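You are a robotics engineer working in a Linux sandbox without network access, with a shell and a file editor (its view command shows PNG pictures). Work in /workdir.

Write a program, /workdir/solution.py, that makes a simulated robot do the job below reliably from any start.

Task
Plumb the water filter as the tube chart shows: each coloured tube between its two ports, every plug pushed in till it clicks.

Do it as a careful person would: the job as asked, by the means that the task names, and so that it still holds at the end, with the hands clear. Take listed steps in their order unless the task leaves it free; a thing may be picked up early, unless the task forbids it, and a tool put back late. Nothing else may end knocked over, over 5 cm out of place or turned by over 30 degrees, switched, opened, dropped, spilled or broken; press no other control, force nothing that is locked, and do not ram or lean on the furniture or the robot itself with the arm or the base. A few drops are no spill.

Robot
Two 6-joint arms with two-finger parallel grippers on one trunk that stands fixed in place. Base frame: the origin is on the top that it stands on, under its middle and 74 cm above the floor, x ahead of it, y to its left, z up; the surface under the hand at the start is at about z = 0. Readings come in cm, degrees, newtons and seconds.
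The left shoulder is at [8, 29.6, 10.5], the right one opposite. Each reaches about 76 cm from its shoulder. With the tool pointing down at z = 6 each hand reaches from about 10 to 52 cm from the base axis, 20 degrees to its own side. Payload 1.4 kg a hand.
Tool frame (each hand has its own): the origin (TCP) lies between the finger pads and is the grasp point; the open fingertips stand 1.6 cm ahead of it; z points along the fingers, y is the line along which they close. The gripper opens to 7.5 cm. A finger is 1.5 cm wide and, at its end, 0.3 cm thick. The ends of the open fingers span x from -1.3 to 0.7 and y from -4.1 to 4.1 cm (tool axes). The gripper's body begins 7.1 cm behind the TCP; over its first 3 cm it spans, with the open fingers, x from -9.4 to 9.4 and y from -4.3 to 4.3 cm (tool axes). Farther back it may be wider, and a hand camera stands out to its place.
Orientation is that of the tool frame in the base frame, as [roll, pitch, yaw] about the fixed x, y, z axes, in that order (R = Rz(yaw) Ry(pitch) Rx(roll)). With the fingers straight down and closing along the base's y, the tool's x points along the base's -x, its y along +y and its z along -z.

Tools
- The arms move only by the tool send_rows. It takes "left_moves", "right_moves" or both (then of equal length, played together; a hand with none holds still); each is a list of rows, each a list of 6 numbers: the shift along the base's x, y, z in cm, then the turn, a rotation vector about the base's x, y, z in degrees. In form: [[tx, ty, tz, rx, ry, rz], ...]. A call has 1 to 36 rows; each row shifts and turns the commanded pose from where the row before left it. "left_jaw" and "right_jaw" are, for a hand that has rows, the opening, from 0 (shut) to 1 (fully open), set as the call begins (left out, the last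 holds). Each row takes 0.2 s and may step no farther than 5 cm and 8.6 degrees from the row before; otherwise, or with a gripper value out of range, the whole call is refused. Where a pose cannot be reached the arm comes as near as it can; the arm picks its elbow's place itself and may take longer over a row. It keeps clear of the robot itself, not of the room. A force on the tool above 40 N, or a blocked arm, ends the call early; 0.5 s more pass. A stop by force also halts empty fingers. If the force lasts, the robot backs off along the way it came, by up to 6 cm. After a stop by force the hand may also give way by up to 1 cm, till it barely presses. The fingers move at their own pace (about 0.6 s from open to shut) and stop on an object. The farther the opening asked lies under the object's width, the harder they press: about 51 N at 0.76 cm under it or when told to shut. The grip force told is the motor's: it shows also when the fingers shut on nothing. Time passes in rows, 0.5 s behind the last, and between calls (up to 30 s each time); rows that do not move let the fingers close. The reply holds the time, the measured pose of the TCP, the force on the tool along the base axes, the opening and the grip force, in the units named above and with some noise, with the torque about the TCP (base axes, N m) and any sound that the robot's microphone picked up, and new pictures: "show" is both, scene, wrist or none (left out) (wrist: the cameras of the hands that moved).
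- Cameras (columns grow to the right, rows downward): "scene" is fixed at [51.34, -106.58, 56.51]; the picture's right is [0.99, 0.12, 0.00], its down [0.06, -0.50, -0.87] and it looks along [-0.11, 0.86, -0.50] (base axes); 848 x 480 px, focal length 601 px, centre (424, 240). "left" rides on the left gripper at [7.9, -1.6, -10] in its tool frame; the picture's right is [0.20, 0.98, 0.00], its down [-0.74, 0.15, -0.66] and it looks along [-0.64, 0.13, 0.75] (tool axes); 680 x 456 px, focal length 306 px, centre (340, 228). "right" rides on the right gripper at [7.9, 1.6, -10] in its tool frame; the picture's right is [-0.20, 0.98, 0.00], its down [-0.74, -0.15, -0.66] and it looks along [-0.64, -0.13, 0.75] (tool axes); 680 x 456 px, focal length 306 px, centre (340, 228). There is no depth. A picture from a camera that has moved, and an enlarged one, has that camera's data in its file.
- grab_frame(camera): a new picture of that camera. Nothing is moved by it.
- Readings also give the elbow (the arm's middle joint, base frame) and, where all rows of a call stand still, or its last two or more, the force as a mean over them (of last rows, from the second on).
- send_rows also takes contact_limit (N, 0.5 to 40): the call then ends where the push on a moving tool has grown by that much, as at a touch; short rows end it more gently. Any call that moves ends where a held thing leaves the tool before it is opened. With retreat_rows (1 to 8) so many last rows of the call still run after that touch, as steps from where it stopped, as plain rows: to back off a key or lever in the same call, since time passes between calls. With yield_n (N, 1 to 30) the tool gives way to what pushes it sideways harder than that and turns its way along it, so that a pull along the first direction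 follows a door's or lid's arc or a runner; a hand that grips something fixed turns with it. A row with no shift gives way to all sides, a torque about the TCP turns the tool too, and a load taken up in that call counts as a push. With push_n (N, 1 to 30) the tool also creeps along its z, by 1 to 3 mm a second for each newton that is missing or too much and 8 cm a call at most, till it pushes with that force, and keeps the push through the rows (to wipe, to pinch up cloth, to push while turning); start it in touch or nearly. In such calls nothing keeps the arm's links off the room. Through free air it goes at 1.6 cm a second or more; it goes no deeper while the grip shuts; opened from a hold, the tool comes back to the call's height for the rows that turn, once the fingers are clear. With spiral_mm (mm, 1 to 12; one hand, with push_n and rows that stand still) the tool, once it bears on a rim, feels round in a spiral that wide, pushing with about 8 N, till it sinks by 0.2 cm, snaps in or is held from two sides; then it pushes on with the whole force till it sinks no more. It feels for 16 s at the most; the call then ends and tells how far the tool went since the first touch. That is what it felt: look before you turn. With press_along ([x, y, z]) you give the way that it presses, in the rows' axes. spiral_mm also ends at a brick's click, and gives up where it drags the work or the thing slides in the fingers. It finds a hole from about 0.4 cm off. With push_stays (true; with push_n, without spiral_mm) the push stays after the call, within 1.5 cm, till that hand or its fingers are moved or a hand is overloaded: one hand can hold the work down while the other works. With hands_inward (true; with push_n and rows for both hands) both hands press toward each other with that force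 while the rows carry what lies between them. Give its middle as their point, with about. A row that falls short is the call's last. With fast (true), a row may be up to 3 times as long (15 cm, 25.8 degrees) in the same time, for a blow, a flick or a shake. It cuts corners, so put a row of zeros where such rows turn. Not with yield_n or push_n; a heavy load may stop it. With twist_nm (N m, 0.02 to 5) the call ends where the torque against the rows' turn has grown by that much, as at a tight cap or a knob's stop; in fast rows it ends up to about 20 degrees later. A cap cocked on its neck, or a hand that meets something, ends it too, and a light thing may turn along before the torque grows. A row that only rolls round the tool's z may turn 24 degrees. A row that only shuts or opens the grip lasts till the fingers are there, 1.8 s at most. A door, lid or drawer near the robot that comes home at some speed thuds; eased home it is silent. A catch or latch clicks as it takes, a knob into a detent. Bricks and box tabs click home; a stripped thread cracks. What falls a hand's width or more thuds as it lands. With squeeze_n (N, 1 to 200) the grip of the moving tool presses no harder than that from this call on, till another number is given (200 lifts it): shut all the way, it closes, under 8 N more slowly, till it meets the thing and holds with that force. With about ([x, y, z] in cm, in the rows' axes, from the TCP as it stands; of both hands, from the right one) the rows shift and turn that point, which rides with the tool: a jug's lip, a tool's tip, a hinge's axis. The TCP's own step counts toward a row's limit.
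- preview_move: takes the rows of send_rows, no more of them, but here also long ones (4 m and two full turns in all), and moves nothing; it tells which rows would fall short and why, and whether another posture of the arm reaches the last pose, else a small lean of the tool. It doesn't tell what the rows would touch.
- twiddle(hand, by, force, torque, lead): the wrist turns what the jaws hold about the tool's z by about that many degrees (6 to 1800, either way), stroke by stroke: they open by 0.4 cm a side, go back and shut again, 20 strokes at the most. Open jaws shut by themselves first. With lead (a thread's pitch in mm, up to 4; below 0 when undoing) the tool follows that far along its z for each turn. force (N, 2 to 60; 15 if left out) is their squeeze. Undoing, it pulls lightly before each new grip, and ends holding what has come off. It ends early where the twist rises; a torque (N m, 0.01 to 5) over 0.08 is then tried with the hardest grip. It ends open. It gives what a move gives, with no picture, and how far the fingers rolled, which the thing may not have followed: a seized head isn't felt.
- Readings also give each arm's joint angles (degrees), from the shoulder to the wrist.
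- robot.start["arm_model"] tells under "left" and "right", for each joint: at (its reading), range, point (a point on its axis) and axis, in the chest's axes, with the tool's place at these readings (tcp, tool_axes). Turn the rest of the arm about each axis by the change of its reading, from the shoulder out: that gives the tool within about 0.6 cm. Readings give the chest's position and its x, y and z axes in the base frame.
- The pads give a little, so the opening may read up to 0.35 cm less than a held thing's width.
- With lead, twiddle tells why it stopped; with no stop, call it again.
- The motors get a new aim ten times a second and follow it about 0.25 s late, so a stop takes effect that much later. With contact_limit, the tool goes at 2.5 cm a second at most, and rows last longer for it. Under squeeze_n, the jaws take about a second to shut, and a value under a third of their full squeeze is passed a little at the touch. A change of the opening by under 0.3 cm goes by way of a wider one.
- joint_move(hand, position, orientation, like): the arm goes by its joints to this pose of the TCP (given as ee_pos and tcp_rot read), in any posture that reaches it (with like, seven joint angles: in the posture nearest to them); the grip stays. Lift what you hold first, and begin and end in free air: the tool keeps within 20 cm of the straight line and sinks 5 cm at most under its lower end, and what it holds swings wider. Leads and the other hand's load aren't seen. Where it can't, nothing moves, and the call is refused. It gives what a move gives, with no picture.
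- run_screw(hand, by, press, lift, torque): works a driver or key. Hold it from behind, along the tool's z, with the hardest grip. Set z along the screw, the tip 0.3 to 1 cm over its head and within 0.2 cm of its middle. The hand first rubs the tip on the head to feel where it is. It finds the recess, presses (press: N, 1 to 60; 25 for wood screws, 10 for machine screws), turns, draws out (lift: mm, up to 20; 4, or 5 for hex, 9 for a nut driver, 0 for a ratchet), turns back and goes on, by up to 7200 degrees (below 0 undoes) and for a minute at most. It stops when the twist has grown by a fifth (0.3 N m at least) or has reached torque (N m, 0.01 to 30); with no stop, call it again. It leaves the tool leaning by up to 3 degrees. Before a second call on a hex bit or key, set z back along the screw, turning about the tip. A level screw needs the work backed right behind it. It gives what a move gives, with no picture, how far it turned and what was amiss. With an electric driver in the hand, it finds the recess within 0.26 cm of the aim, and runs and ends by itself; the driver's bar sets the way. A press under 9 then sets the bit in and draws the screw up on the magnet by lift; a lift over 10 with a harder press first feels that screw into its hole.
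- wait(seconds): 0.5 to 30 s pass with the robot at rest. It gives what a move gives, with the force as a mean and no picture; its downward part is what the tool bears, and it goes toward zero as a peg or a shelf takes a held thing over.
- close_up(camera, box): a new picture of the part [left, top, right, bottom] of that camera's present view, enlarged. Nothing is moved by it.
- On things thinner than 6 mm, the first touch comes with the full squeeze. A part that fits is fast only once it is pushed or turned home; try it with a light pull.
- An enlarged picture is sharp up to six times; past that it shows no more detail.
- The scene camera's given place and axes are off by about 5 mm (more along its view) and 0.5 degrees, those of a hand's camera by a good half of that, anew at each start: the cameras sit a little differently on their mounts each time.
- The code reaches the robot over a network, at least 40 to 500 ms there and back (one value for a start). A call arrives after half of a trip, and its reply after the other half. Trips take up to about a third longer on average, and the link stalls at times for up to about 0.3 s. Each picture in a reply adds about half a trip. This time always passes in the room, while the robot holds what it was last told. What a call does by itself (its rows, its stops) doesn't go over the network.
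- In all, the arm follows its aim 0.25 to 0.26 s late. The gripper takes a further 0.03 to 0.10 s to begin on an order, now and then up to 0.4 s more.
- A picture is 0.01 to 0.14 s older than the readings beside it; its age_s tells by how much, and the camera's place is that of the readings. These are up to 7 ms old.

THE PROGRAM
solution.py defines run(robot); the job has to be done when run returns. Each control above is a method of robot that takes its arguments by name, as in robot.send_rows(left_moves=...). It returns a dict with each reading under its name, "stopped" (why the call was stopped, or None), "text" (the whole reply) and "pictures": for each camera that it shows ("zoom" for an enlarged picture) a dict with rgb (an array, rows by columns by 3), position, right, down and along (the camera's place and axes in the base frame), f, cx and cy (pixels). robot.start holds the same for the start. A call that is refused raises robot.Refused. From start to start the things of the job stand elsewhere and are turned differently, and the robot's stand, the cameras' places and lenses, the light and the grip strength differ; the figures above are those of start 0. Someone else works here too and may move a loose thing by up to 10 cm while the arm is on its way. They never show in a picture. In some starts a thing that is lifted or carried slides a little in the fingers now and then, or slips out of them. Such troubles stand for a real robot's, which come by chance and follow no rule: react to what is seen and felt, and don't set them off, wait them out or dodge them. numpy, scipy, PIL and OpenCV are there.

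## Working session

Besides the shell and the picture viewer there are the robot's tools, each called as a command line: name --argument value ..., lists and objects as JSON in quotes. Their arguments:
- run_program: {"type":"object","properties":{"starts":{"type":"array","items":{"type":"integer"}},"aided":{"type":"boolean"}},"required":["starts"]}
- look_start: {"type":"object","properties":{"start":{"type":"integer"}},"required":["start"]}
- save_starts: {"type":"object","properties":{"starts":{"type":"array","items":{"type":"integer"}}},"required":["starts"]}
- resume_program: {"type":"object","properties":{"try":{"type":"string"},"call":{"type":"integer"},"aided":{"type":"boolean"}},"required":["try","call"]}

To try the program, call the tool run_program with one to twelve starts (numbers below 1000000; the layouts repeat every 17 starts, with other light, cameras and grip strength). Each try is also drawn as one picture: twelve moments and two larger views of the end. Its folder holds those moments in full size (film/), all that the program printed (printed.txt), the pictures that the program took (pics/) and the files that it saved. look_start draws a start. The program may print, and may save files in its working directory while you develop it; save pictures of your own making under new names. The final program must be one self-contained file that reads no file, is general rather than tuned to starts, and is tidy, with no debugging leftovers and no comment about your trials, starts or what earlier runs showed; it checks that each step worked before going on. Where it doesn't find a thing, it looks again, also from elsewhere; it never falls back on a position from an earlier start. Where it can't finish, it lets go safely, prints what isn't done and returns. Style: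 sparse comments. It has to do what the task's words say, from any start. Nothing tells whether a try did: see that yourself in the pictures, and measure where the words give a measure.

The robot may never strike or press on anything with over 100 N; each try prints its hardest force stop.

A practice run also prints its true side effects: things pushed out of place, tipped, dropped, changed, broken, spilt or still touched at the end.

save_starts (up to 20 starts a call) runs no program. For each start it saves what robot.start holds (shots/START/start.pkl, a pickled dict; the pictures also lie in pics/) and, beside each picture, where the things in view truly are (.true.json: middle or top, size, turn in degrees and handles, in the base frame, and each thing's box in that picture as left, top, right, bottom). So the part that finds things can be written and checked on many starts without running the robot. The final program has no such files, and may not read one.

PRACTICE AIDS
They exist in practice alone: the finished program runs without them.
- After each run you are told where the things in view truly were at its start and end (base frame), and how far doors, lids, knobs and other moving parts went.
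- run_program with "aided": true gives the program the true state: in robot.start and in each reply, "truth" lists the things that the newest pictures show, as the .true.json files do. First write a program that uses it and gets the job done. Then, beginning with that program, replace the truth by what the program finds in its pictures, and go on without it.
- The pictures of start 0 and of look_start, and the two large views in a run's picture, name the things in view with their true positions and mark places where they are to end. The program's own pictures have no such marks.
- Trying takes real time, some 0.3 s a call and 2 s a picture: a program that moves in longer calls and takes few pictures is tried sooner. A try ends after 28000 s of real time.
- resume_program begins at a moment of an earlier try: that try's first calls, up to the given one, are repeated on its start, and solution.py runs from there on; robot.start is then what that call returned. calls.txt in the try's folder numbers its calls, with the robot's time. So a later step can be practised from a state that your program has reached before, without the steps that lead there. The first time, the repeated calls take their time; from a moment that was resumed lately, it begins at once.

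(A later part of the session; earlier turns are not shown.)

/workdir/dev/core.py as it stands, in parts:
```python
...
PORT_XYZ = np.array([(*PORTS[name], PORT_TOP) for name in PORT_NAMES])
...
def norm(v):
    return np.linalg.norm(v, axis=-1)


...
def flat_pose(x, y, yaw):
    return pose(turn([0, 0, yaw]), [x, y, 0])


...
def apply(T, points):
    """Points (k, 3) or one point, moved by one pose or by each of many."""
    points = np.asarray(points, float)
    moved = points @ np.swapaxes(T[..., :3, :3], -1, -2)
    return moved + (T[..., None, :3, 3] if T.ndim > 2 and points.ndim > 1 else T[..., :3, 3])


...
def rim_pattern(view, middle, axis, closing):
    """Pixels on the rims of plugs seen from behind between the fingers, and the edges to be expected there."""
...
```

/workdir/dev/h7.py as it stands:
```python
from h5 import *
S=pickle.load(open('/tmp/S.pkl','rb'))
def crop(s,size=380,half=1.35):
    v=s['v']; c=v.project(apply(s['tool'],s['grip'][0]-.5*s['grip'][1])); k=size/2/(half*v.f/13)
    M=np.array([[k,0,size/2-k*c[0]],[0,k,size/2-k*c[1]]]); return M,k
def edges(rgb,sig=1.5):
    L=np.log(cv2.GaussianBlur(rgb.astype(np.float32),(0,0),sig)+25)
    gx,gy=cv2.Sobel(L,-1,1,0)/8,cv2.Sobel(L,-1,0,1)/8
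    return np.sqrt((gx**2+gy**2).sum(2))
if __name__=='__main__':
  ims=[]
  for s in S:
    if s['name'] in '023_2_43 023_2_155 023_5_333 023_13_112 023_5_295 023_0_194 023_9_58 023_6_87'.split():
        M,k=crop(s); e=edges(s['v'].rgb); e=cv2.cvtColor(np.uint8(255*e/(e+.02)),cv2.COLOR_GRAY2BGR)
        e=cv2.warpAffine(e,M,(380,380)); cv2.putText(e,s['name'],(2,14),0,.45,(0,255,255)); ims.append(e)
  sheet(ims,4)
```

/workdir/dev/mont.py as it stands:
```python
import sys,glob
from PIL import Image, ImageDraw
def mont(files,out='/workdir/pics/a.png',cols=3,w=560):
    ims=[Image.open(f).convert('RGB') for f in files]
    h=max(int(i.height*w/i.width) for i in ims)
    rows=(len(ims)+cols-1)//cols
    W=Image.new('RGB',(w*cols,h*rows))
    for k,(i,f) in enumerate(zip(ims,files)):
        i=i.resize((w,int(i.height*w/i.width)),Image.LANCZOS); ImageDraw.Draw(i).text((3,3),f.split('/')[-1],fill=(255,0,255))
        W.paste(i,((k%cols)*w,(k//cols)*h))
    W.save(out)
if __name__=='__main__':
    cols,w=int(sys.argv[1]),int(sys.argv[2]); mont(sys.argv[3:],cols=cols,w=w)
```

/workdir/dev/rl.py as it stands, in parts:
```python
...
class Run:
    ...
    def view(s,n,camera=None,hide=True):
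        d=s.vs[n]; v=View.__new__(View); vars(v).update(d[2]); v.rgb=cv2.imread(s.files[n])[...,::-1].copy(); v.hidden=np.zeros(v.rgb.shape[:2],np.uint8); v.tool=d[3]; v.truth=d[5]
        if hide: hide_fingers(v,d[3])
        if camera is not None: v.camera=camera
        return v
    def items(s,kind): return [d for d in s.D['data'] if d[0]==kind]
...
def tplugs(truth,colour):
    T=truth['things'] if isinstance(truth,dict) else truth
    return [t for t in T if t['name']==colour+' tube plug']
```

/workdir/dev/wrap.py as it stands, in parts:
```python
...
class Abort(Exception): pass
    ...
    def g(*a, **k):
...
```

```bash
cd /workdir/dev; cat wrap.py; cat lg.sh; cat ed.py; cat x_cam.py; cat ../runs/024_start3/log.txt | cut -c1-200 | tail -70
```

```text
# ---- development wrapper ----
import pickle, time, os, json, traceback, functools
np.set_printoptions(precision=2, suppress=True, linewidth=220)
LOG = open('log.txt', 'w', buffering=1)
class Rec:
    def __init__(s, rb, n=0): s.rb, s.start, s.n, s.Refused, s.t, s.truth, s.keep = rb, rb.start, n, rb.Refused, 0, None, []
    def __getattr__(s, name):
        def f(**k):
            s.n += 1; r = getattr(s.rb, name)(**k); s.t = r.get('time', s.t); s.truth = r.get('truth', s.truth) if r.get('pictures') else s.truth
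            extra = [l[:150] for l in r.get('text', '').split('\n') if not l.startswith(('left_', 'right_', 'chest', 'time', 'right joints', 'left joints', 'stops so far', 'stopped in'))]
            if name == 'send_rows':
                rows = k.get('right_moves', k.get('left_moves'))
                s.keep.append((s.n, k, {a: b for a, b in r.items() if a not in ('pictures', 'truth')}))
                if extra or r['stopped']: say('   !', (r['stopped'] or '')[:110], extra, 'F', r['right_wrist_force'], 'at', r['right_ee_pos'])
            return r
        return f
R = None; DEPTH = [0]; DATA = []
T0 = time.time(); LIMIT = dict(setbacks=6, time=1900)
class Abort(Exception): pass
def say(*a): print('%4d %4.0f' % (R.n, R.t), ' ' * DEPTH[0], *a, file=LOG)
def short(v):
    if isinstance(v, Tube): return v.colour
    if isinstance(v, (View, Room)): return '.'
    if isinstance(v, np.ndarray): return str(v[:3, 3] if v.shape == (4, 4) else v) if v.size <= 16 else 'arr%s' % (v.shape,)
    if isinstance(v, (list, tuple)): return '(' + ' '.join(short(k) for k in v[:6]) + ')'
    if isinstance(v, dict): return '{' + ' '.join('%s:%s' % (a, short(b)) for a, b in list(v.items())[:2]) + '}'
    if isinstance(v, (float, np.floating)): return '%.2f' % v
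    return str(v)[:20]
def spy(owner, name, args=True, after=None):
    f = getattr(owner, name) if isinstance(owner, type) else owner[name]
    @functools.wraps(f)
    def g(*a, **k):
        t = time.process_time()
        if args == 'pre': say('>', name, short(a[1:]))
        DEPTH[0] += 1
        try: r = f(*a, **k)
        except Setback as e: DEPTH[0] -= 1; say('x', name, e); raise
        DEPTH[0] -= 1
        t = time.process_time() - t
        if args != 'pre' or r is not None or after: say('<', name, short(a[1:]) if args is True else '', '=', short(r) if name != 'pick_options' else '', after(a, r) if after else '', '[%.1fs]' % t if t > .5 else '')
        return r
    setattr(owner, name, g) if isinstance(owner, type) else owner.__setitem__(name, g)
def true_plugs(colour):
    T = R.truth
    if T is None: return ''
    T = T['things'] if isinstance(T, dict) else T
    return ' '.join('%s y%.0f t%s' % (t['centre'], t['yaw'], t.get('tilt')) for t in T if t['name'] == colour + ' tube plug')
def keep_view(a, r):
    v = copy.copy(r); v.rgb = v.hidden = None; DATA.append(('view', R.n, v, JOB.cal.tool(r.q), r.hidden.any(), R.truth)); r.n = R.n
    return ''
def note(kind):
    def f(a, r):
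        shots = a[0] if isinstance(a[0], list) else [(a[0], None)]
        DATA.append((kind, R.n, [(getattr(v, 'n', None), v.camera) for v, _ in shots], CUR[0], [k for k in a[1:] if not isinstance(k, Room)], r, R.truth)); return true_plugs(CUR[0])
    return f
CUR = ['-']; SETBACKS = [0]; HOLE = [None]
def install():
    cv2.setNumThreads(1)
    G = globals()
    for n in ('find_free', 'find_raised', 'take', 'take_hanging', 'lay_down', 'seat', 'hang_back', 'let_go', 'inspect', 'lift'): spy(Job, n, 'pre')
    spy(Job, 'push_home', False, lambda a, r: '')
    def where(j):
        d = apply(j.arm.tool, j.tip()) - HOLE[0]; y = j.arm.tool[:3, 1]
        return 'f %.2f s %.2f F %s T %s w %s' % (d @ np.cross(UP, y), d @ y, j.arm.state.get('right_mean force'), j.arm.state['right_torque'], j.arm.gap)
    spy(Job, 'depth', False, lambda a, r: where(a[0]))
    def hole(a, r): HOLE[0] = r; return 'off %s' % (r - a[0].port(a[2]))
    spy(Job, 'sight_hole', True, hole); spy(Job, 'follow_filter', False, lambda a, r: a[0].cal.values[19:])
    spy(Arm, 'settle', False, lambda a, r: 'err %s rot %s' % (apply(a[0].tool, a[2] if len(a) > 2 else [0, 0, 0]) - apply(a[1], a[2] if len(a) > 2 else [0, 0, 0]), turn_vector(a[0].tool[:3, :3] @ a[1][:3, :3].T)))
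    spy(Arm, 'grip'); spy(Arm, 'travel', True, lambda a, r: 'err %s' % (a[0].posture() - a[1]))
    f = Arm.view
    def view(s, p): r = f(s, p); keep_view(None, r); return r
    Arm.view = view
    sg = G['second_grasp']
    def second(*a):
        r = sg(*a)
        if len(a[3]) == 3: say('second_grasp', short(r))
        return r
    G['second_grasp'] = second
    for n in ('lying_plugs', 'raised_plugs'): spy(G, n, False, note(n))
    spy(G, 'held_plug', False, lambda a, r: 'from %s th %.1f -> %.1f ' % (a[2][0], slant_of(a[2]), slant_of(r[0])) + note('held_plug')(a, r))
    spy(G, 'pick_options', False, lambda a, r: [(round(float(o[0]), 2), int(o[1]), int(o[3]), int(o[4])) for o in r[:5]]); spy(G, 'lay_way', False) if 0 else None
    for n in ('first_ports', 'read_chart'): spy(G, n, False)
    spy(G, 'calibrate', False, lambda a, r: a[0].values)
    ff = G['fit_plug']
    def fp(*a, **k):
        r = ff(*a, **k)
        if len(a) == 5: say('confirm', short(r), 'from', short(a[1:3]), true_plugs(CUR[0])); note('confirm')(a, r)
        return r
    G['fit_plug'] = fp
    lg = Job.let_go
    def let_go(s, tube): SETBACKS[0] += 1; return lg(s, tube)
    Job.let_go = let_go
    st = Job.step
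    def step(s, tube):
        CUR[0] = tube.colour; say('== step', tube.colour, tube.seated, 'cpu %.0f real %.0f' % (time.process_time(), time.time() - T0))
        if SETBACKS[0] >= LIMIT['setbacks'] or R.t > LIMIT['time']: raise Abort
        rb, state = s.arm.robot, s.arm.state; s.arm.robot = None
        pickle.dump(_plain(s, rb), open('state_%d.pkl' % R.n, 'wb')); s.arm.robot = rb
        st(s, tube)
    Job.step = step
def _plain(j, rb):
    return dict(white=j.white, tubes=[vars(t) for t in j.tubes], cal=vars(j.cal), room={k: v for k, v in vars(j.room).items() if k not in ('cal', 'robot')}, start={k: v for k, v in rb.start.items()})
_run = run; _Job = Job.__init__; JOB = None
def run(robot):
    global R
    resume = json.load(open('/workdir/dev/resume.json')) if os.path.exists('/workdir/dev/resume.json') else None
    R = Rec(robot, resume['call'] if resume else 0); install()
    def init(s, rb):
        global JOB
        JOB = s
        if not resume:
            _Job(s, rb); me = json.load(open('/workdir/dev/plan.json')).get(os.getcwd().split('start')[-1], {})
            if me.get('order'):
                sv = s.survey
                def survey(): sv(); s.tubes = [t for c in me['order'] for t in s.tubes if t.colour == c]
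                s.survey = survey
            if me.get('exec'): s.plumb = lambda: exec(open('/workdir/dev/' + me['exec']).read(), dict(globals(), job=s))
            return
        S = pickle.load(open('/workdir/runs/%s/state_%d.pkl' % (resume['try'], resume['call']), 'rb')); now = rb.start; rb.start = S['start']; _Job(s, rb)
        s.arm.state = now if 'right_ee_pos' in now else rb.wait(seconds=.5)
        s.white = S['white']; vars(s.cal).update(S['cal']); vars(s.room).update(S['room']); s.room.plugged = {p for t in S['tubes'] for p in t['seated']}
        for d in S['tubes']: t = Tube(d['colour'], d['ports']); vars(t).update(d); t.plan = None; s.tubes.append(t)
        s.survey = lambda: None
        if resume.get('exec'): s.plumb = lambda: exec(open('/workdir/dev/' + resume['exec']).read(), dict(globals(), job=s))
        if resume.get('only'): s.plumb = lambda: [s.step(t) for t in s.tubes if t.colour in resume['only'] for _ in range(resume.get('steps', 6)) if len(t.seated) < 2]
    Job.__init__ = init
    try: _run(R)
    except Abort: print('aborted')
    except Exception: traceback.print_exc(file=LOG); print(traceback.format_exc()[-600:])
    finally:
        for d in DATA:
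            if d[0] == 'view': d[2].__class__ = type('V', (), {}); 
        pickle.dump(dict(data=[(d[0], d[1], vars(d[2]), *d[3:]) if d[0] == 'view' else d for d in DATA], rows=R.keep, white=JOB.white, values=JOB.cal.values), open('data.pkl', 'wb'))
        import resource; print('time %.0f calls %d cpu %.0f real %.0f mem %d' % (R.t, R.n, time.process_time(), time.time() - T0, resource.getrusage(0).ru_maxrss / 1000))
#!/bin/bash
# lg.sh RUN from to : condensed log
awk -v a=${2:-0} -v b=${3:-9999} '$1>=a && $1<=b' /workdir/runs/$1*/log.txt | grep -vE 'follow_filter|< settle|> lift|< find_free|< find_raised|> find_free|pick_options|< push_home|< grip \([23]|lying_plugs' | uniq | sed -E 's/np.int64//g; s/np.float64//g; s/\[ +/[/g; s/ +/ /g; s/ = None//; s/err \[[^]]*\] ?//; s/ T \[[^]]*\]//; s/from \(\[.*\]\) \[/| [/; s/the force on the tool changed.*\[\]/limit/; s/\[[0-9.]+s\]//' | cut -c1-${W:-210}
def sub(path, old, new, count=1):
    s=open(path).read(); assert old in s,(path,old[:60]); open(path,'w').write(s.replace(old,new,count))
def cut(path, a, b, new):
    s=open(path).read(); i=s.index(a); j=s.index(b,i) if b else len(s); open(path,'w').write(s[:i]+new+s[j:])
P1,P2,P3,P4,P5,P6,P7=['/workdir/parts/'+n for n in ('p1_geometry.py','p2_calibration.py','p3_room.py','p4_arm.py','p5_sight.py','p6_plan.py','p7_job.py')]
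arm=job.arm; room=job.room; cal=job.cal
tube=job.tubes[0]
P=places_to_lay(room,'none',18,1,np.array([30,-50,0.]),SLANT); rated=ease(room,P[2],2.6,(),12,P[3]); k=rated.argmax(); c,yaw=P[0][k],P[1][k]
say('place',c,yaw)
T=shifted(grasps(c,heading(yaw),SLANT),0.0*UP)
arm.travel(cal.reading(shifted(T,6*UP)),1.5)
arm.slide(shifted(T,1.2*UP))
for dz in (.6,.3,0,-.3):
    arm.slide(shifted(T,dz*UP)); say('dz',dz,'tips',apply(arm.tool,FINGERTIPS)[:,2].min(),arm.state['right_mean force'],arm.state['right_torque'])
arm.slide(shifted(T,.5*UP)); arm.slide(shifted(T,.4*UP))
for th in np.arange(-45,-32,1.5):
    T=shifted(grasps(c,heading(yaw),th),.4*UP); arm.slide(T); A=arm.tool
    say('th',th,'true %.1f'%slant_of(grip_of(A,c,heading(yaw))),'tips %.2f'%apply(A,FINGERTIPS)[:,2].min(),'cam %.2f'%apply(A,[8.6,1.6,-11])[2],arm.state['right_mean force'],arm.state['right_torque'])
    if th==-42:
        sc=arm.robot.start['pictures']['scene']; v=View(sc,camera_pose(sc)); u=v.project(apply(A,[4,0,-5])); arm.robot.close_up(camera='scene',box=[int(u[0]-88),int(u[1]-50),int(u[0]+88),int(u[1]+50)])
    if arm.lifted_by>6: break
arm.slide(shifted(T,6*UP))
  16   36  < calibrate  = True [  0.19  -1.57  -0.11  -0.     0.49   0.43   1.66   0.08  -0.19  -0.14   0.17   0.02  -0.1    0.05   0.07   0.06   0.12   0.44   0.47  35.37 -17.42  41.1 ] [20.1s]
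  16   36  < read_chart  = ([52.06 -5.09  0.  ] {red:[ 0 11] orange:[ 1 10]})  [3.0s]
  16   36  < lying_plugs  = (([ 61.12 -34.15   0.75] [-0.57  0.82  0.  ] 0.90) ([ 56.79 -37.17   0.75] [-0.58  0.81  0.  ] 0.90))  [1.3s]
  16   36  < lying_plugs  = (([29.8  18.74  0.75] [ 0.4  -0.92  0.  ] 0.95) ([25.16 16.43  0.75] [ 0.45 -0.89  0.  ] 0.92))  [0.9s]
  16   36  < lying_plugs  = (([ 52.38 -43.52   0.75] [-0.49  0.87  0.  ] 0.84) ([ 47.72 -46.02   0.75] [-0.48  0.87  0.  ] 0.78))  [2.5s]
  16   36  < lying_plugs  = (([12.64 -0.27  0.75] [ 0.52 -0.86  0.  ] 0.78) ([ 8.19 -2.92  0.75] [ 0.48 -0.88  0.  ] 0.57))  [2.0s]
  16   36  < lying_plugs  = (([ 64.63 -30.5    0.75] [-0.92  0.4   0.  ] 0.65) ([ 66.85 -25.76   0.75] [-0.92  0.4   0.  ] 0.65))  [2.3s]
  16   36  < lying_plugs  = (([21.57  9.16  0.75] [ 0.78 -0.63  0.  ] 0.91) ([18.29  5.1   0.75] [ 0.78 -0.62  0.  ] 0.90))  [2.0s]
  16   36  place [ 30.   -45.     0.75] 0.0
  17   71  < travel ([-46.14 -22.09 139.3   25.65  60.19 -36.97] 1.50) = None err [ 0.74 -0.22 -0.61  0.82  0.59  0.49] 
  19   75  dz 0.6 tips 0.575250586225746 [-0.39, 0.08, 0.48] [0.02, 0.03, 0.01]
  20   76  dz 0.3 tips 0.43879129144620577 [-0.04, -0.23, 0.85] [0.0, 0.01, -0.01]
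  21   77  dz 0 tips 0.06766208475741808 [0.07, -0.2, 1.08] [0.01, 0.0, 0.0]
  22   79  dz -0.3 tips -0.03216665816930209 [-4.53, 1.95, 4.7] [-0.05, 0.01, 0.02]
  25   83  th -45.0 true -44.9 tips 0.58 cam 3.77 [0.3, -0.04, -0.33] [0.0, -0.02, 0.01]
  26   84  th -43.5 true -43.6 tips 0.57 cam 3.44 [0.84, -0.3, 0.37] [-0.04, 0.0, 0.04]
  27   85  th -42.0 true -42.1 tips 0.48 cam 2.95 [1.42, -0.58, 0.2] [0.0, 0.06, 0.0]
  29   87  th -40.5 true -40.5 tips 0.53 cam 2.58 [1.43, -0.91, 0.51] [0.02, 0.03, -0.03]
  30   88  th -39.0 true -39.2 tips 0.42 cam 2.16 [0.71, -0.52, 0.26] [-0.02, 0.03, 0.03]
  31   90  th -37.5 true -37.4 tips 0.50 cam 1.76 [0.87, -0.39, 0.12] [0.02, 0.02, 0.01]
  32   91  th -36.0 true -35.9 tips 0.46 cam 1.32 [1.08, -1.27, 0.3] [0.01, 0.03, 0.04]
  33   92  th -34.5 true -35.0 tips 0.68 cam 1.33 [-0.35, 1.01, 7.66] [0.11, 1.13, -0.06]
```

```bash
cd /workdir/dev; ls ../runs/024_start3/pics | tail -4; W=190 ./lg.sh 024_start6 17 9999 | head -120
```

```text
022_right.json
022_right.png
037_zoom.json
037_zoom.png
 17 67 < travel ([-3.51 42.42 69.57 34.91 74.41 98.09]) 
 18 67 < first_ports = {1:(0.87 4 290.00) -1:(1.04 4 160.00)} 
 18 67 > take (black ([69.63 -24.36 0.75] [-0.48 0.88 0. ] 0.64) 130.00 -30.00 (([74.31 -22.15 0.75] [-0.47 0.88 0. ] 0.69)))
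 19 75 < travel ([9.35 53.97 49.8 39.62 116.99 68.82] 2.60) 
 20 75 confirm ([69.86 -24.22 0.91] [-0.52 0.85 -0.03] [0.43]) from ([69.63 -24.36 0.75] [-0.48 0.88 0. ]) 
 25 82 < grip (0) = 0.01 
 25 82 x take the fingers missed its plug
 25 82 > let_go (black)
 27 85 == step black [] cpu 43 real 177
 28 88 < travel ([-0.16 44.83 60.59 44.26 83.14 97.82]) 
 29 88 < first_ports = {1:(0.87 4 290.00) -1:(1.04 4 160.00)} 
 29 88 > take (black ([70.36 -24.2 0.75] [-0.43 0.9 0. ] 0.62) 130.00 -37.50 (([74.43 -22.11 0.75] [-0.47 0.88 0. ] 0.70)))
 30 94 < travel ([9.52 50.59 59.59 28.33 117.79 73.56] 2.60) 
 31 94 confirm ([70.52 -23.95 0.94] [-0.46 0.89 -0.03] [0.46]) from ([70.36 -24.2 0.75] [-0.43 0.9 0. ]) 
 36 102 < grip (0) = 0.00 
 36 102 x take the fingers missed its plug
 36 102 > let_go (black)
 38 105 > inspect ()
 39 110 < travel ([17.68 7.19 74.31 74.74 75.86 89.03]) 
 41 112 < travel ([8.69 0.72 85.52 70.21 85.7 86.29]) 
 42 112 == step black [] cpu 47 real 204
 43 116 < travel ([-0.06 46.1 58.36 45.21 83.2 97.91]) 
 44 116 > find_raised (black ([74.45 -22.06 0.75]) 14 (.))
 45 121 < travel ([-24.12 44.06 72.11 34.58 27.77 106.29]) 
 46 121 < raised_plugs = (([74.43 -22.08 0.63] [-0.48 0.87 0.11] 0.57) ([72.08 -23.19 0.74] [-0.32 0.94 0.13] 0.57)) 
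 46 121 < first_ports = {1:(0.87 4 290.00) -1:(1.04 4 160.00)} 
 46 121 > let_go (black)
 47 126 == step black [] cpu 53 real 220
 48 129 < travel ([-9.44 53.36 56.92 38.79 56.42 96.5 ]) 
 49 129 > find_raised (black ([72.12 -22.82 0.75]) 14 (.))
 50 133 < travel ([10.66 39.93 61.21 47.48 103.62 90.1 ]) 
 51 133 < raised_plugs = (([74.13 -21.88 1.25] [-0.39 0.92 -0.08] 0.54) ([71.83 -22.95 1.28] [-0.22 0.97 -0.07] 0.50)) 
 51 133 < first_ports = {1:(0.87 4 290.00) -1:(1.04 4 160.00)} 
 51 133 > let_go (black)
 52 139 > inspect ()
 53 143 < travel ([17.68 7.19 74.31 74.74 75.86 89.03]) 
 55 146 < travel ([8.69 0.72 85.52 70.21 85.7 86.29]) 
 56 146 == step black [] cpu 60 real 243
 57 149 < travel ([0.77 47.98 53.87 47.75 83.67 98.59]) 
 58 149 > find_raised (black ([74.5 -22.06 0.75]) 14 (.))
 59 154 < travel ([-24.1 44.17 71.92 34.61 27.78 106.33]) 
 60 154 < raised_plugs = (([72.12 -23.2 0.72] [-0.24 0.97 -0.02] 0.63) ([74.45 -22.07 0.66] [-0.47 0.87 0.1 ] 0.54)) 
 60 154 < first_ports = {1:(0.87 4 290.00) -1:(1.04 4 160.00)} 
 60 154 > let_go (black)
 61 159 == step black [] cpu 65 real 257
 62 162 < travel ([-9.44 53.47 56.72 38.89 56.42 96.51]) 
 63 162 > find_raised (black ([72.07 -22.83 0.75]) 14 (.))
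 64 165 < travel ([10.65 39.8 61.42 47.39 103.62 90.09]) 
 65 165 < raised_plugs = (([71.81 -22.94 1.2 ] [-0.24 0.97 -0.08] 0.53) ([74.27 -21.91 1.01] [-0.5 0.86 0.09] 0.52)) 
 65 165 < first_ports = {1:(0.87 4 290.00) -1:(1.04 4 160.00)} 
 65 165 > let_go (black)
 66 170 > inspect ()
 67 173 < travel ([17.68 7.19 74.31 74.74 75.86 89.03]) 
 69 176 < travel ([8.69 0.72 85.52 70.21 85.7 86.29]) 
 70 176 == step blue [] cpu 70 real 275
```

```bash
cd /workdir/dev; W=190 ./lg.sh 024_start13 17 9999 | head -150
```

```text
 17 70 < travel ([-4.51 41.29 65.68 51.43 74.9 110.35]) 
 18 70 < first_ports = {1:(0.90 4 290.00) -1:(1.02 4 160.00)} 
 18 70 > take (black ([65.24 -25.42 0.75] [-0.72 0.69 0. ] 0.69) 110.00 -30.00 (([69.03 -21.82 0.75] [-0.73 0.69 0. ] 0.74)))
 19 78 < travel ([-0.72 50.01 52.78 46.99 83.94 48.68] 2.60) 
 20 78 confirm ([65.29 -25.13 0.89] [-0.71 0.71 0.01] [0.69]) from ([65.24 -25.42 0.75] [-0.72 0.69 0. ]) 
 23 83 < grip (0) = 1.26 
 24 86 > lay_down (black [20.92 -27.09 2.11])
 25 92 < travel ([15.35 -32.15 123.31 80.08 104.39 41.91]) 
 29 100 == step black [] cpu 43 real 195
 30 103 < travel ([13.39 -26.28 126.98 77.19 95.77 53.74]) 
 31 103 > take (black ([23.73 -23.68 0.75] [-0.83 0.56 0. ] 0.70) -95.00 0.00 (([21.01 -27.69 0.75] [-0.82 0.57 0. ] 0.61)))
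 32 114 < travel ([37.1 -24.08 137.84 70.37 94.87 -110.45] 3.40) 
 33 114 confirm ([23.73 -23.69 0.75] [-0.83 0.56 0. ] [0.72]) from ([23.73 -23.68 0.75] [-0.83 0.56 0. ]) 
 38 122 < grip (0) = 1.31 
 39 124 > lay_down (black [32.05 -28.5 2.06])
 40 129 < travel ([21.12 -4.77 109.36 72.07 108.94 -41.09]) 
 45 138 == step black [] cpu 47 real 231
 46 140 < travel ([25.68 -11.86 121.82 66.51 102.9 -31.55]) 
 47 140 > take (black ([32.23 -28.83 0.75] [0.5 0.87 0. ] 0.62) -45.00 0.00 (([24.82 -26.17 0.75] [0.19 0.98 0. ] 0.77)))
 48 146 < travel ([-19.2 -10. 131.81 53.31 46.26 -76.93] 3.40) 
 49 146 confirm ([32.19 -28.79 0.75] [0.36 0.93 0. ] [0.54]) from ([32.23 -28.83 0.75] [0.5 0.87 0. ]) 
 52 151 < grip (0) = 1.30 
 54 160 < travel ([-23.7 11.19 108.25 64.89 45.43 89.84]) 
 54 160 > seat (black 4 290.00 (3.50 3.90))
 55 160 < sight_hole (black 4) = [42.97 -25.14 6.1 ] off [0.06 -0.14 0. ] 
 56 160 < held_plug = (([-0.34 -0.08 1.42] [-0.71 0.02 0.7 ]) 1.30) from [-0.44 0. 1.46] th -44.9 -> -45.5 
 60 169 < depth = 0.20 f -0.02 s -0.10 F [0.09, -0.93, 9.14] w 1.29 
 64 176 < depth = 0.24 f -0.10 s 0.29 F [-0.58, -0.73, 9.98] w 1.29 
 67 182 < depth = 0.21 f -0.27 s 0.16 F [-0.9, 0.68, 8.39] w 1.29 
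 70 188 < depth = 0.19 f -0.32 s 0.11 F [-0.78, 0.63, 8.35] w 1.29 
 73 194 < depth = 0.21 f -0.15 s 0.05 F [0.46, -1.09, 8.64] w 1.29 
 77 202 < depth = 0.23 f -0.24 s -0.06 F [-0.66, -0.08, 9.77] w 1.29 
 80 206 < sight_hole (black 4) = [42.98 -25.13 6.1 ] off [0.07 -0.13 0. ] 
 81 206 < held_plug = (([-0.34 -0.09 1.42] [-0.72 0.01 0.7 ]) 1.40) from [-0.34 -0.08 1.42] th -45.5 -> -45.8 
 84 214 < depth = 0.22 f -0.02 s 0.12 F [-0.43, -2.32, 10.76] w 1.29 
 87 220 < depth = 0.21 f -0.23 s 0.21 F [-0.63, 0.04, 8.22] w 1.29 
 91 227 < depth = 0.23 f -0.14 s -0.21 F [-0.67, -0.87, 9.41] w 1.29 
 94 233 < depth = 0.20 f -0.07 s 0.18 F [-1.41, -0.25, 9.55] w 1.29 
 98 241 < depth = 0.21 f -0.24 s 0.01 F [-0.49, -1.46, 10.37] w 1.29 
 100 245 < depth = 0.24 f 0.03 s -0.07 F [-0.22, -0.4, 8.96] w 1.29 
 103 250 < sight_hole (black 4) = [42.96 -25.13 6.1 ] off [0.05 -0.13 0. ] 
 104 250 < held_plug = (([-0.34 -0.09 1.42] [-0.72 0. 0.7 ]) 1.31) from [-0.34 -0.09 1.42] th -45.8 -> -45.8 
 107 258 < depth = 0.20 f 0.05 s -0.01 F [-0.82, -1.15, 10.4] w 1.29 
 110 264 < depth = 0.21 f -0.18 s -0.14 F [-0.58, -0.62, 9.02] w 1.29 
 114 271 < depth = 0.22 f -0.18 s 0.28 F [-0.69, 0.37, 8.32] w 1.29 
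 116 276 < depth = 0.21 f -0.13 s 0.14 F [-0.27, -1.1, 8.36] w 1.29 
 119 282 < depth = 0.22 f -0.30 s 0.08 F [-0.6, -0.47, 8.63] w 1.29 
 123 289 < depth = 0.22 f -0.38 s -0.09 F [-0.6, -0.29, 9.64] w 1.29 
 125 294 x seat its plug did not go in
 125 294 > let_go (black)
```

```bash
cd /workdir/dev; cat pv.py | head -30; cat rl.py; python3 pv.py 024_start13 55 56 80 81
```

```text
# pv.py RUN n n n : pictures of these calls, ports drawn, hidden part darkened
from rl import *
from mont import mont
R=Run(sys.argv[1]); fs=[]
B=flat_pose(*R.D['values'][19:])
for n in map(int,sys.argv[2:]):
    v=R.view(n); im=v.rgb[...,::-1].copy(); 
    cs,_=cv2.findContours(v.hidden,cv2.RETR_LIST,cv2.CHAIN_APPROX_NONE); cv2.drawContours(im,cs,-1,(255,255,0),1)
    P=apply(B,PORT_XYZ)
    for k,(u,p) in enumerate(zip(v.project(P),P)):
        if abs(u).max()<2000: cv2.circle(im,tuple(np.int32(u)),2,(255,0,255),-1); cv2.putText(im,'%d %.0f'%(k,angle(v.camera[:3,3]-p,UP)),tuple(np.int32(u+8)),0,.4,(255,0,255))
    fs.append('/tmp/pv%d.png'%n); cv2.imwrite(fs[-1],im)
mont(fs,cols=2 if len(fs)<=4 else 3,w=680 if len(fs)<=4 else 520)
import pickle,sys,glob,os,numpy as np,cv2
from core import *
import core
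np.set_printoptions(precision=2, suppress=True, linewidth=220)
class Run:
    def __init__(s,name):
        s.dir=glob.glob('/workdir/runs/%s*'%name)[0]
        class U(pickle.Unpickler):
            def find_class(self,m,n):
                if hasattr(core,n) and not m.startswith(('numpy','builtins')): return getattr(core,n)
                return super().find_class(m,n)
        s.U=U
        s.D=U(open(s.dir+'/data.pkl','rb')).load(); s.white=s.D['white']
        pics=sorted((f for f in glob.glob(s.dir+'/pics/*.png') if not os.path.basename(f).startswith('000')),key=lambda f:int(os.path.basename(f).split('_')[0]))
        vs=[d for d in s.D['data'] if d[0]=='view']
        assert len(pics)>=len(vs),(len(pics),len(vs))
        s.files={d[1]:f for d,f in zip(vs,pics[-len(vs):])}; s.vs={d[1]:d for d in vs}
    def view(s,n,camera=None,hide=True):
        d=s.vs[n]; v=View.__new__(View); vars(v).update(d[2]); v.rgb=cv2.imread(s.files[n])[...,::-1].copy(); v.hidden=np.zeros(v.rgb.shape[:2],np.uint8); v.tool=d[3]; v.truth=d[5]
        if hide: hide_fingers(v,d[3])
        if camera is not None: v.camera=camera
        return v
    def items(s,kind): return [d for d in s.D['data'] if d[0]==kind]
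    def state(s,n): return s.U(open(s.dir+'/state_%d.pkl'%n,'rb')).load()
def tplugs(truth,colour):
    T=truth['things'] if isinstance(truth,dict) else truth
    return [t for t in T if t['name']==colour+' tube plug']
```

View /workdir/pics/a.png

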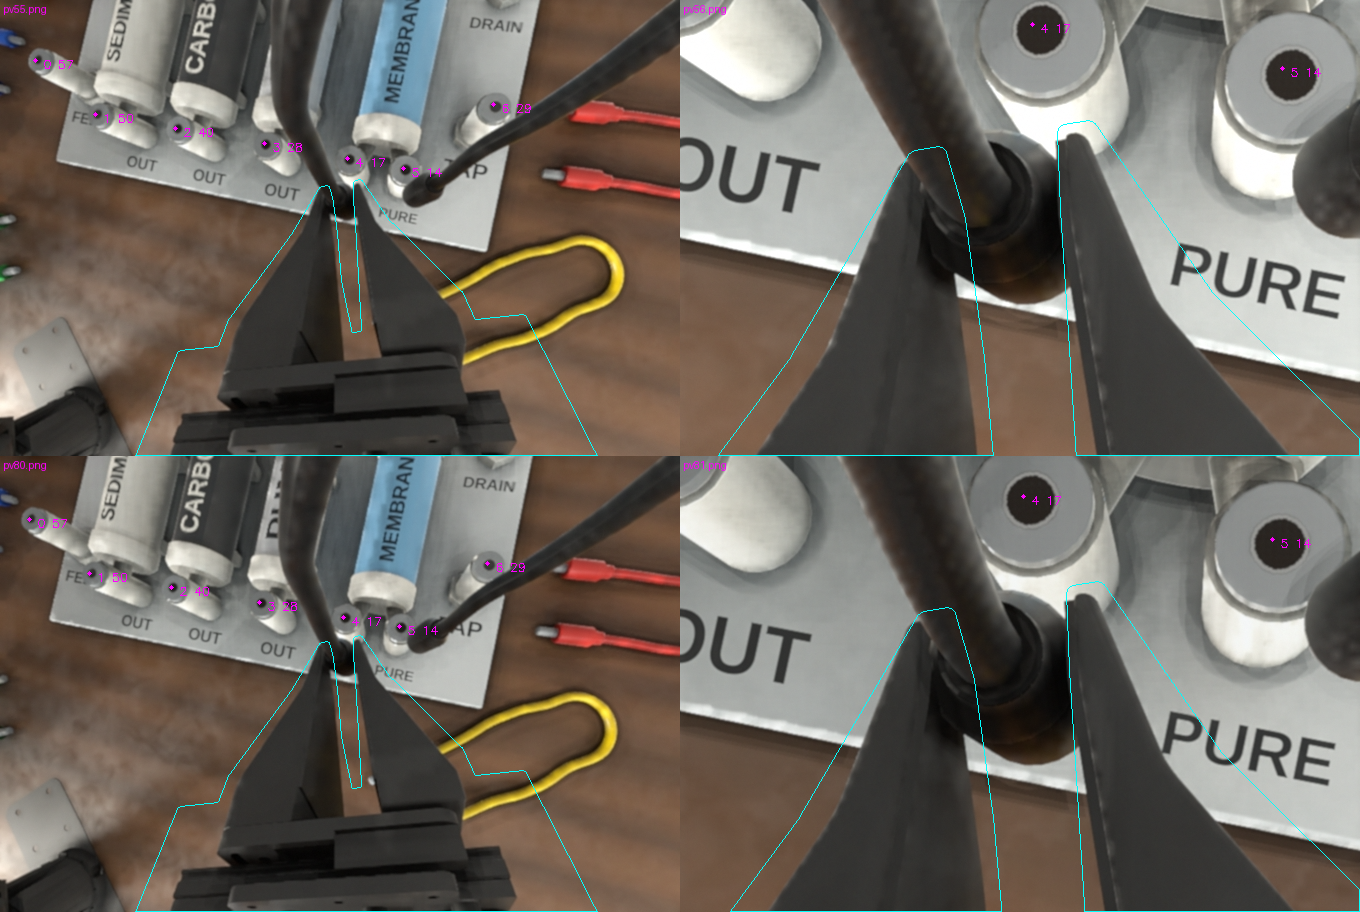

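```bash
cd /workdir/dev; cat h11.py | head -50; ls ../runs/024_start13 ../runs/024_start13/film; grep -n "depth\|settle" ../runs/024_start13/log.txt | sed -n 8,40p | cut -c1-200; grep calibrate ../runs/024_start*/log.txt | cut -c1-260
```

```text
from h7 import *
import time
def show(s,g,size=300):
    M,k=crop(s,size); im=cv2.warpAffine(s['v'].rgb[...,::-1].copy(),M,(size,size),flags=cv2.INTER_CUBIC)
    uv,K=rim_pattern(s['v'],apply(s['tool'],g[0][None]),(s['tool'][:3,:3]@g[1])[None],s['tool'][:3,1])
    for p,w in zip(uv[0],norm(K[0])):
        if w>1e-3: cv2.circle(im,tuple(np.int32(np.round(p*k+M[:,2]-.5))),1,(255,255,0),-1)
    cv2.putText(im,'%s t%s %.0f>%.0f'%(s['name'],s['truth'] and s['truth'].get('tilt'),slant_of(s['grip']),slant_of(g)),(2,14),0,.45,(255,255,255)); return im
if __name__=='__main__':
    cv2.setNumThreads(1); t=time.time(); E=[]
    for s in S:
        g,sc=held_plug(s['v'],s['tool'],s['grip']); ax=s['tool'][:3,:3]@g[1]; dz=apply(s['tool'],g[0])[2]-.35-s['truth']['centre'][2]
        E.append((angle(ax,-UP)-s['truth']['tilt'],dz,sc))
        if abs(E[-1][0])>.9 or abs(dz)>.25 or sc<1: print(s['name'],'th %.0f>%.1f'%(slant_of(s['grip']),slant_of(g)),g[0]-s['grip'][0],'sc %.2f'%sc,'tilt %.1f true %s dz %.2f'%(angle(ax,-UP),s['truth']['tilt'],dz))
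    print((time.time()-t)/len(S),np.mean(E,0),np.std(E,0))
../runs/024_start13:
calls.txt
data.pkl
film
film.png
log.txt
pics
printed.txt
solution.py
state_16.pkl
state_29.pkl
state_45.pkl

../runs/024_start13/film:
00_0s.png
01_23s.png
02_36s.png
03_83s.png
04_98s.png
05_129s.png
06_146s.png
07_173s.png
08_195s.png
09_230s.png
10_258s.png
11_295s.png
63:  63  174   < settle  = None err [0.07 0.06 0.28] rot [-0.04 -0.57  0.3 ] 
64:  64  176   < depth  = 0.24 f -0.10 s 0.29 F [-0.58, -0.73, 9.98] T [0.06, 0.01, 0.0] w 1.29 
65:  66  180   < settle  = None err [ 0.08 -0.03  0.05] rot [-0.3  -0.27 -0.09] 
66:  67  182   < depth  = 0.21 f -0.27 s 0.16 F [-0.9, 0.68, 8.39] T [0.03, 0.02, -0.01] w 1.29 
67:  69  186   < settle  = None err [-0.   -0.1   0.02] rot [-0.52 -0.24 -0.07] 
68:  70  188   < depth  = 0.19 f -0.32 s 0.11 F [-0.78, 0.63, 8.35] T [0.02, -0.02, 0.01] w 1.29 
69:  72  192   < settle  = None err [-0.   -0.06  0.09] rot [-0.1  -0.06  0.01] 
70:  73  194   < depth  = 0.21 f -0.15 s 0.05 F [0.46, -1.09, 8.64] T [0.01, 0.04, 0.04] w 1.29 
71:  76  200   < settle  = None err [ 0.04 -0.    0.01] rot [ 0.06  0.02 -0.04] 
72:  77  202   < depth  = 0.23 f -0.24 s -0.06 F [-0.66, -0.08, 9.77] T [0.02, -0.01, -0.03] w 1.29 
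75:  83  211   < settle  = None err [ 0.01  0.   -0.02] rot [ 0.12  0.06 -0.24] 
76:  84  214   < depth  = 0.22 f -0.02 s 0.12 F [-0.43, -2.32, 10.76] T [-0.02, 0.08, 0.01] w 1.29 
77:  86  217   < settle  = None err [ 0.02 -0.03  0.03] rot [-0.1  -0.07 -0.06] 
78:  87  220   < depth  = 0.21 f -0.23 s 0.21 F [-0.63, 0.04, 8.22] T [0.03, 0.05, 0.01] w 1.29 
79:  90  225   < settle  = None err [-0.06 -0.    0.09] rot [-0.17 -0.2  -0.01] 
80:  91  227   < depth  = 0.23 f -0.14 s -0.21 F [-0.67, -0.87, 9.41] T [0.01, 0.05, 0.0] w 1.29 
81:  93  231   < settle  = None err [ 0.01 -0.    0.18] rot [ 0.11 -0.1  -0.07] 
82:  94  233   < depth  = 0.20 f -0.07 s 0.18 F [-1.41, -0.25, 9.55] T [0.03, 0.1, -0.05] w 1.29 
83:  97  238   < settle  = None err [0.01 0.01 0.1 ] rot [-0.19 -0.19  0.19] 
84:  98  241   < depth  = 0.21 f -0.24 s 0.01 F [-0.49, -1.46, 10.37] T [-0.01, 0.05, -0.01] w 1.29 
85:  99  243   < settle  = None err [-0.02 -0.01 -0.14] rot [ 0.18  0.76 -0.12] 
86: 100  245   < depth  = 0.24 f 0.03 s -0.07 F [-0.22, -0.4, 8.96] T [0.0, -0.01, 0.02] w 1.29 
89: 106  255   < settle  = None err [ 0.01  0.08 -0.  ] rot [ 0.23  0.08 -0.06] 
90: 107  258   < depth  = 0.20 f 0.05 s -0.01 F [-0.82, -1.15, 10.4] T [0.01, 0.04, 0.03] w 1.29 
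91: 109  261   < settle  = None err [-0.1  -0.02 -0.01] rot [-0.03  0.12  0.15] 
92: 110  264   < depth  = 0.21 f -0.18 s -0.14 F [-0.58, -0.62, 9.02] T [0.02, 0.05, 0.03] w 1.29 
93: 113  269   < settle  = None err [-0.05  0.01 -0.05] rot [-0.1   0.16  0.04] 
94: 114  271   < depth  = 0.22 f -0.18 s 0.28 F [-0.69, 0.37, 8.32] T [0.0, 0.02, 0.01] w 1.29 
95: 115  273   < settle  = None err [ 0.06 -0.02 -0.01] rot [ 0.06  0.24 -0.01] 
96: 116  276   < depth  = 0.21 f -0.13 s 0.14 F [-0.27, -1.1, 8.36] T [0.02, -0.02, 0.01] w 1.29 
97: 118  279   < settle  = None err [ 0.03 -0.03  0.17] rot [-0.05 -0.11  0.04] 
98: 119  282   < depth  = 0.22 f -0.30 s 0.08 F [-0.6, -0.47, 8.63] T [0.01, -0.03, -0.01] w 1.29 
99: 122  287   < settle  = None err [ 0.05 -0.01  0.1 ] rot [-0.16 -0.37 -0.04] 
../runs/024_start11/log.txt:  16   33  < calibrate  = True [  0.1   -0.97  -0.1   -0.    -0.03   0.06  -0.33   1.9   -2.77  -0.19   0.09  -0.26   0.11  -0.06  -0.06   0.05   0.09   0.43   0.37  37.39 -15.67  45.32] [22.0s]
../runs/024_start13/log.txt:  16   35  < calibrate  = True [  0.17  -0.26  -0.06  -0.    -0.44  -0.28  -5.1   -0.15   1.63  -0.02  -0.1   -0.11  -0.23  -0.02   0.02   0.04   0.06   0.36   0.22  42.55 -12.68  45.26] [21.1s]
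../runs/024_start2/log.txt:  16   36  < calibrate  = True [ -0.22  -0.98  -0.13   0.    -0.     0.2   -0.65  -2.38   1.97   0.1   -0.02  -0.13  -0.     0.13   0.13   0.05   0.09   0.4    0.39  33.8  -25.79  -2.98] [17.6s]
../runs/024_start3/log.txt:  16   36  < calibrate  = True [  0.19  -1.57  -0.11  -0.     0.49   0.43   1.66   0.08  -0.19  -0.14   0.17   0.02  -0.1    0.05   0.07   0.06   0.12   0.44   0.47  35.37 -17.42  41.1 ] [20.1s]
../runs/024_start5/log.txt:  16   36  < calibrate  = True [ -0.07  -0.99  -0.19   0.    -0.09   0.74   4.03   1.61  -2.9   -0.16  -0.26   0.06   0.16   0.08   0.05   0.02   0.14   0.46   0.34  33.91 -28.62  -4.98] [17.4s]
../runs/024_start6/log.txt:  16   33  < calibrate  = True [  0.02  -0.4   -0.13  -0.    -0.34  -0.18  -4.58   1.72   2.2   -0.    -0.23   0.22   0.09  -0.1   -0.04   0.04   0.06   0.37   0.15  43.15 -13.07  47.33] [22.0s]
```

```bash
cd /workdir/dev; cat > /tmp/a1.py <<'E'
from rl import *
from mont import mont
R=Run('024_start13'); fs=[]
for d in R.items('held_plug'):
    n=d[1]; v=R.view(n); g=d[5][0]; T=v.tool
    im=cv2.resize(cv2.convertScaleAbs(v.rgb[...,::-1],alpha=2.5),None,fx=1.5,fy=1.5,interpolation=cv2.INTER_CUBIC)
    uv,K=rim_pattern(v,apply(T,g[0][None]),(T[:3,:3]@g[1])[None],T[:3,1])
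    for p,w in zip(uv[0],norm(K[0])):
        if w>1e-3: cv2.circle(im,tuple(np.int32(np.round(p*1.5-.5))),1,(255,255,0),-1)
    fs.append('/tmp/q%d.png'%n); cv2.imwrite(fs[-1],im[100:560,250:750])
    print(n,g,tplugs(v.truth,'black'),apply(T,g[0]),T[:3,:3]@g[1])
    print([ (t['name'],t['centre']) for t in (v.truth['things'] if isinstance(v.truth,dict) else v.truth) if 'plug' not in t['name']])
mont(fs,cols=3,w=500)
B=flat_pose(*R.D['values'][19:]); print(apply(B,PORT_XYZ[4]),B[:3,3])
E
cp /tmp/a1.py a1.py; python3 a1.py
```

```text
56 (array([-0.34, -0.08,  1.42]), array([-0.71,  0.02,  0.7 ])) [] [ 41.26 -28.51  12.36] [ 0.01 -0.02 -1.  ]
[('red tube', [63.1, -38.7, 0.4]), ('orange tube', [18.4, 19.4, 0.4]), ('yellow tube', [47.0, -40.4, 0.4]), ('green tube', [-2.3, -7.0, 0.4]), ('blue tube', [12.0, 11.4, 0.5]), ('black tube', [42.9, -29.5, 20.5])]
81 (array([-0.34, -0.09,  1.42]), array([-0.72,  0.01,  0.7 ])) [] [ 41.46 -28.53  12.39] [ 0.01 -0.02 -1.  ]
[('red tube', [63.1, -38.7, 0.4]), ('orange tube', [18.4, 19.4, 0.4]), ('yellow tube', [47.0, -40.4, 0.4]), ('green tube', [-2.3, -7.0, 0.4]), ('blue tube', [12.0, 11.4, 0.5]), ('black tube', [43.1, -29.5, 20.5])]
104 (array([-0.34, -0.09,  1.42]), array([-0.72,  0.  ,  0.7 ])) [] [ 41.35 -28.71  12.26] [ 0. -0. -1.]
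[('red tube', [63.1, -38.7, 0.4]), ('orange tube', [18.4, 19.4, 0.4]), ('yellow tube', [47.0, -40.4, 0.4]), ('green tube', [-2.3, -7.0, 0.4]), ('blue tube', [12.0, 11.4, 0.5]), ('black tube', [43.1, -29.8, 20.3])]
[ 42.91 -25.     6.1 ] [ 42.55 -12.68   0.  ]
```

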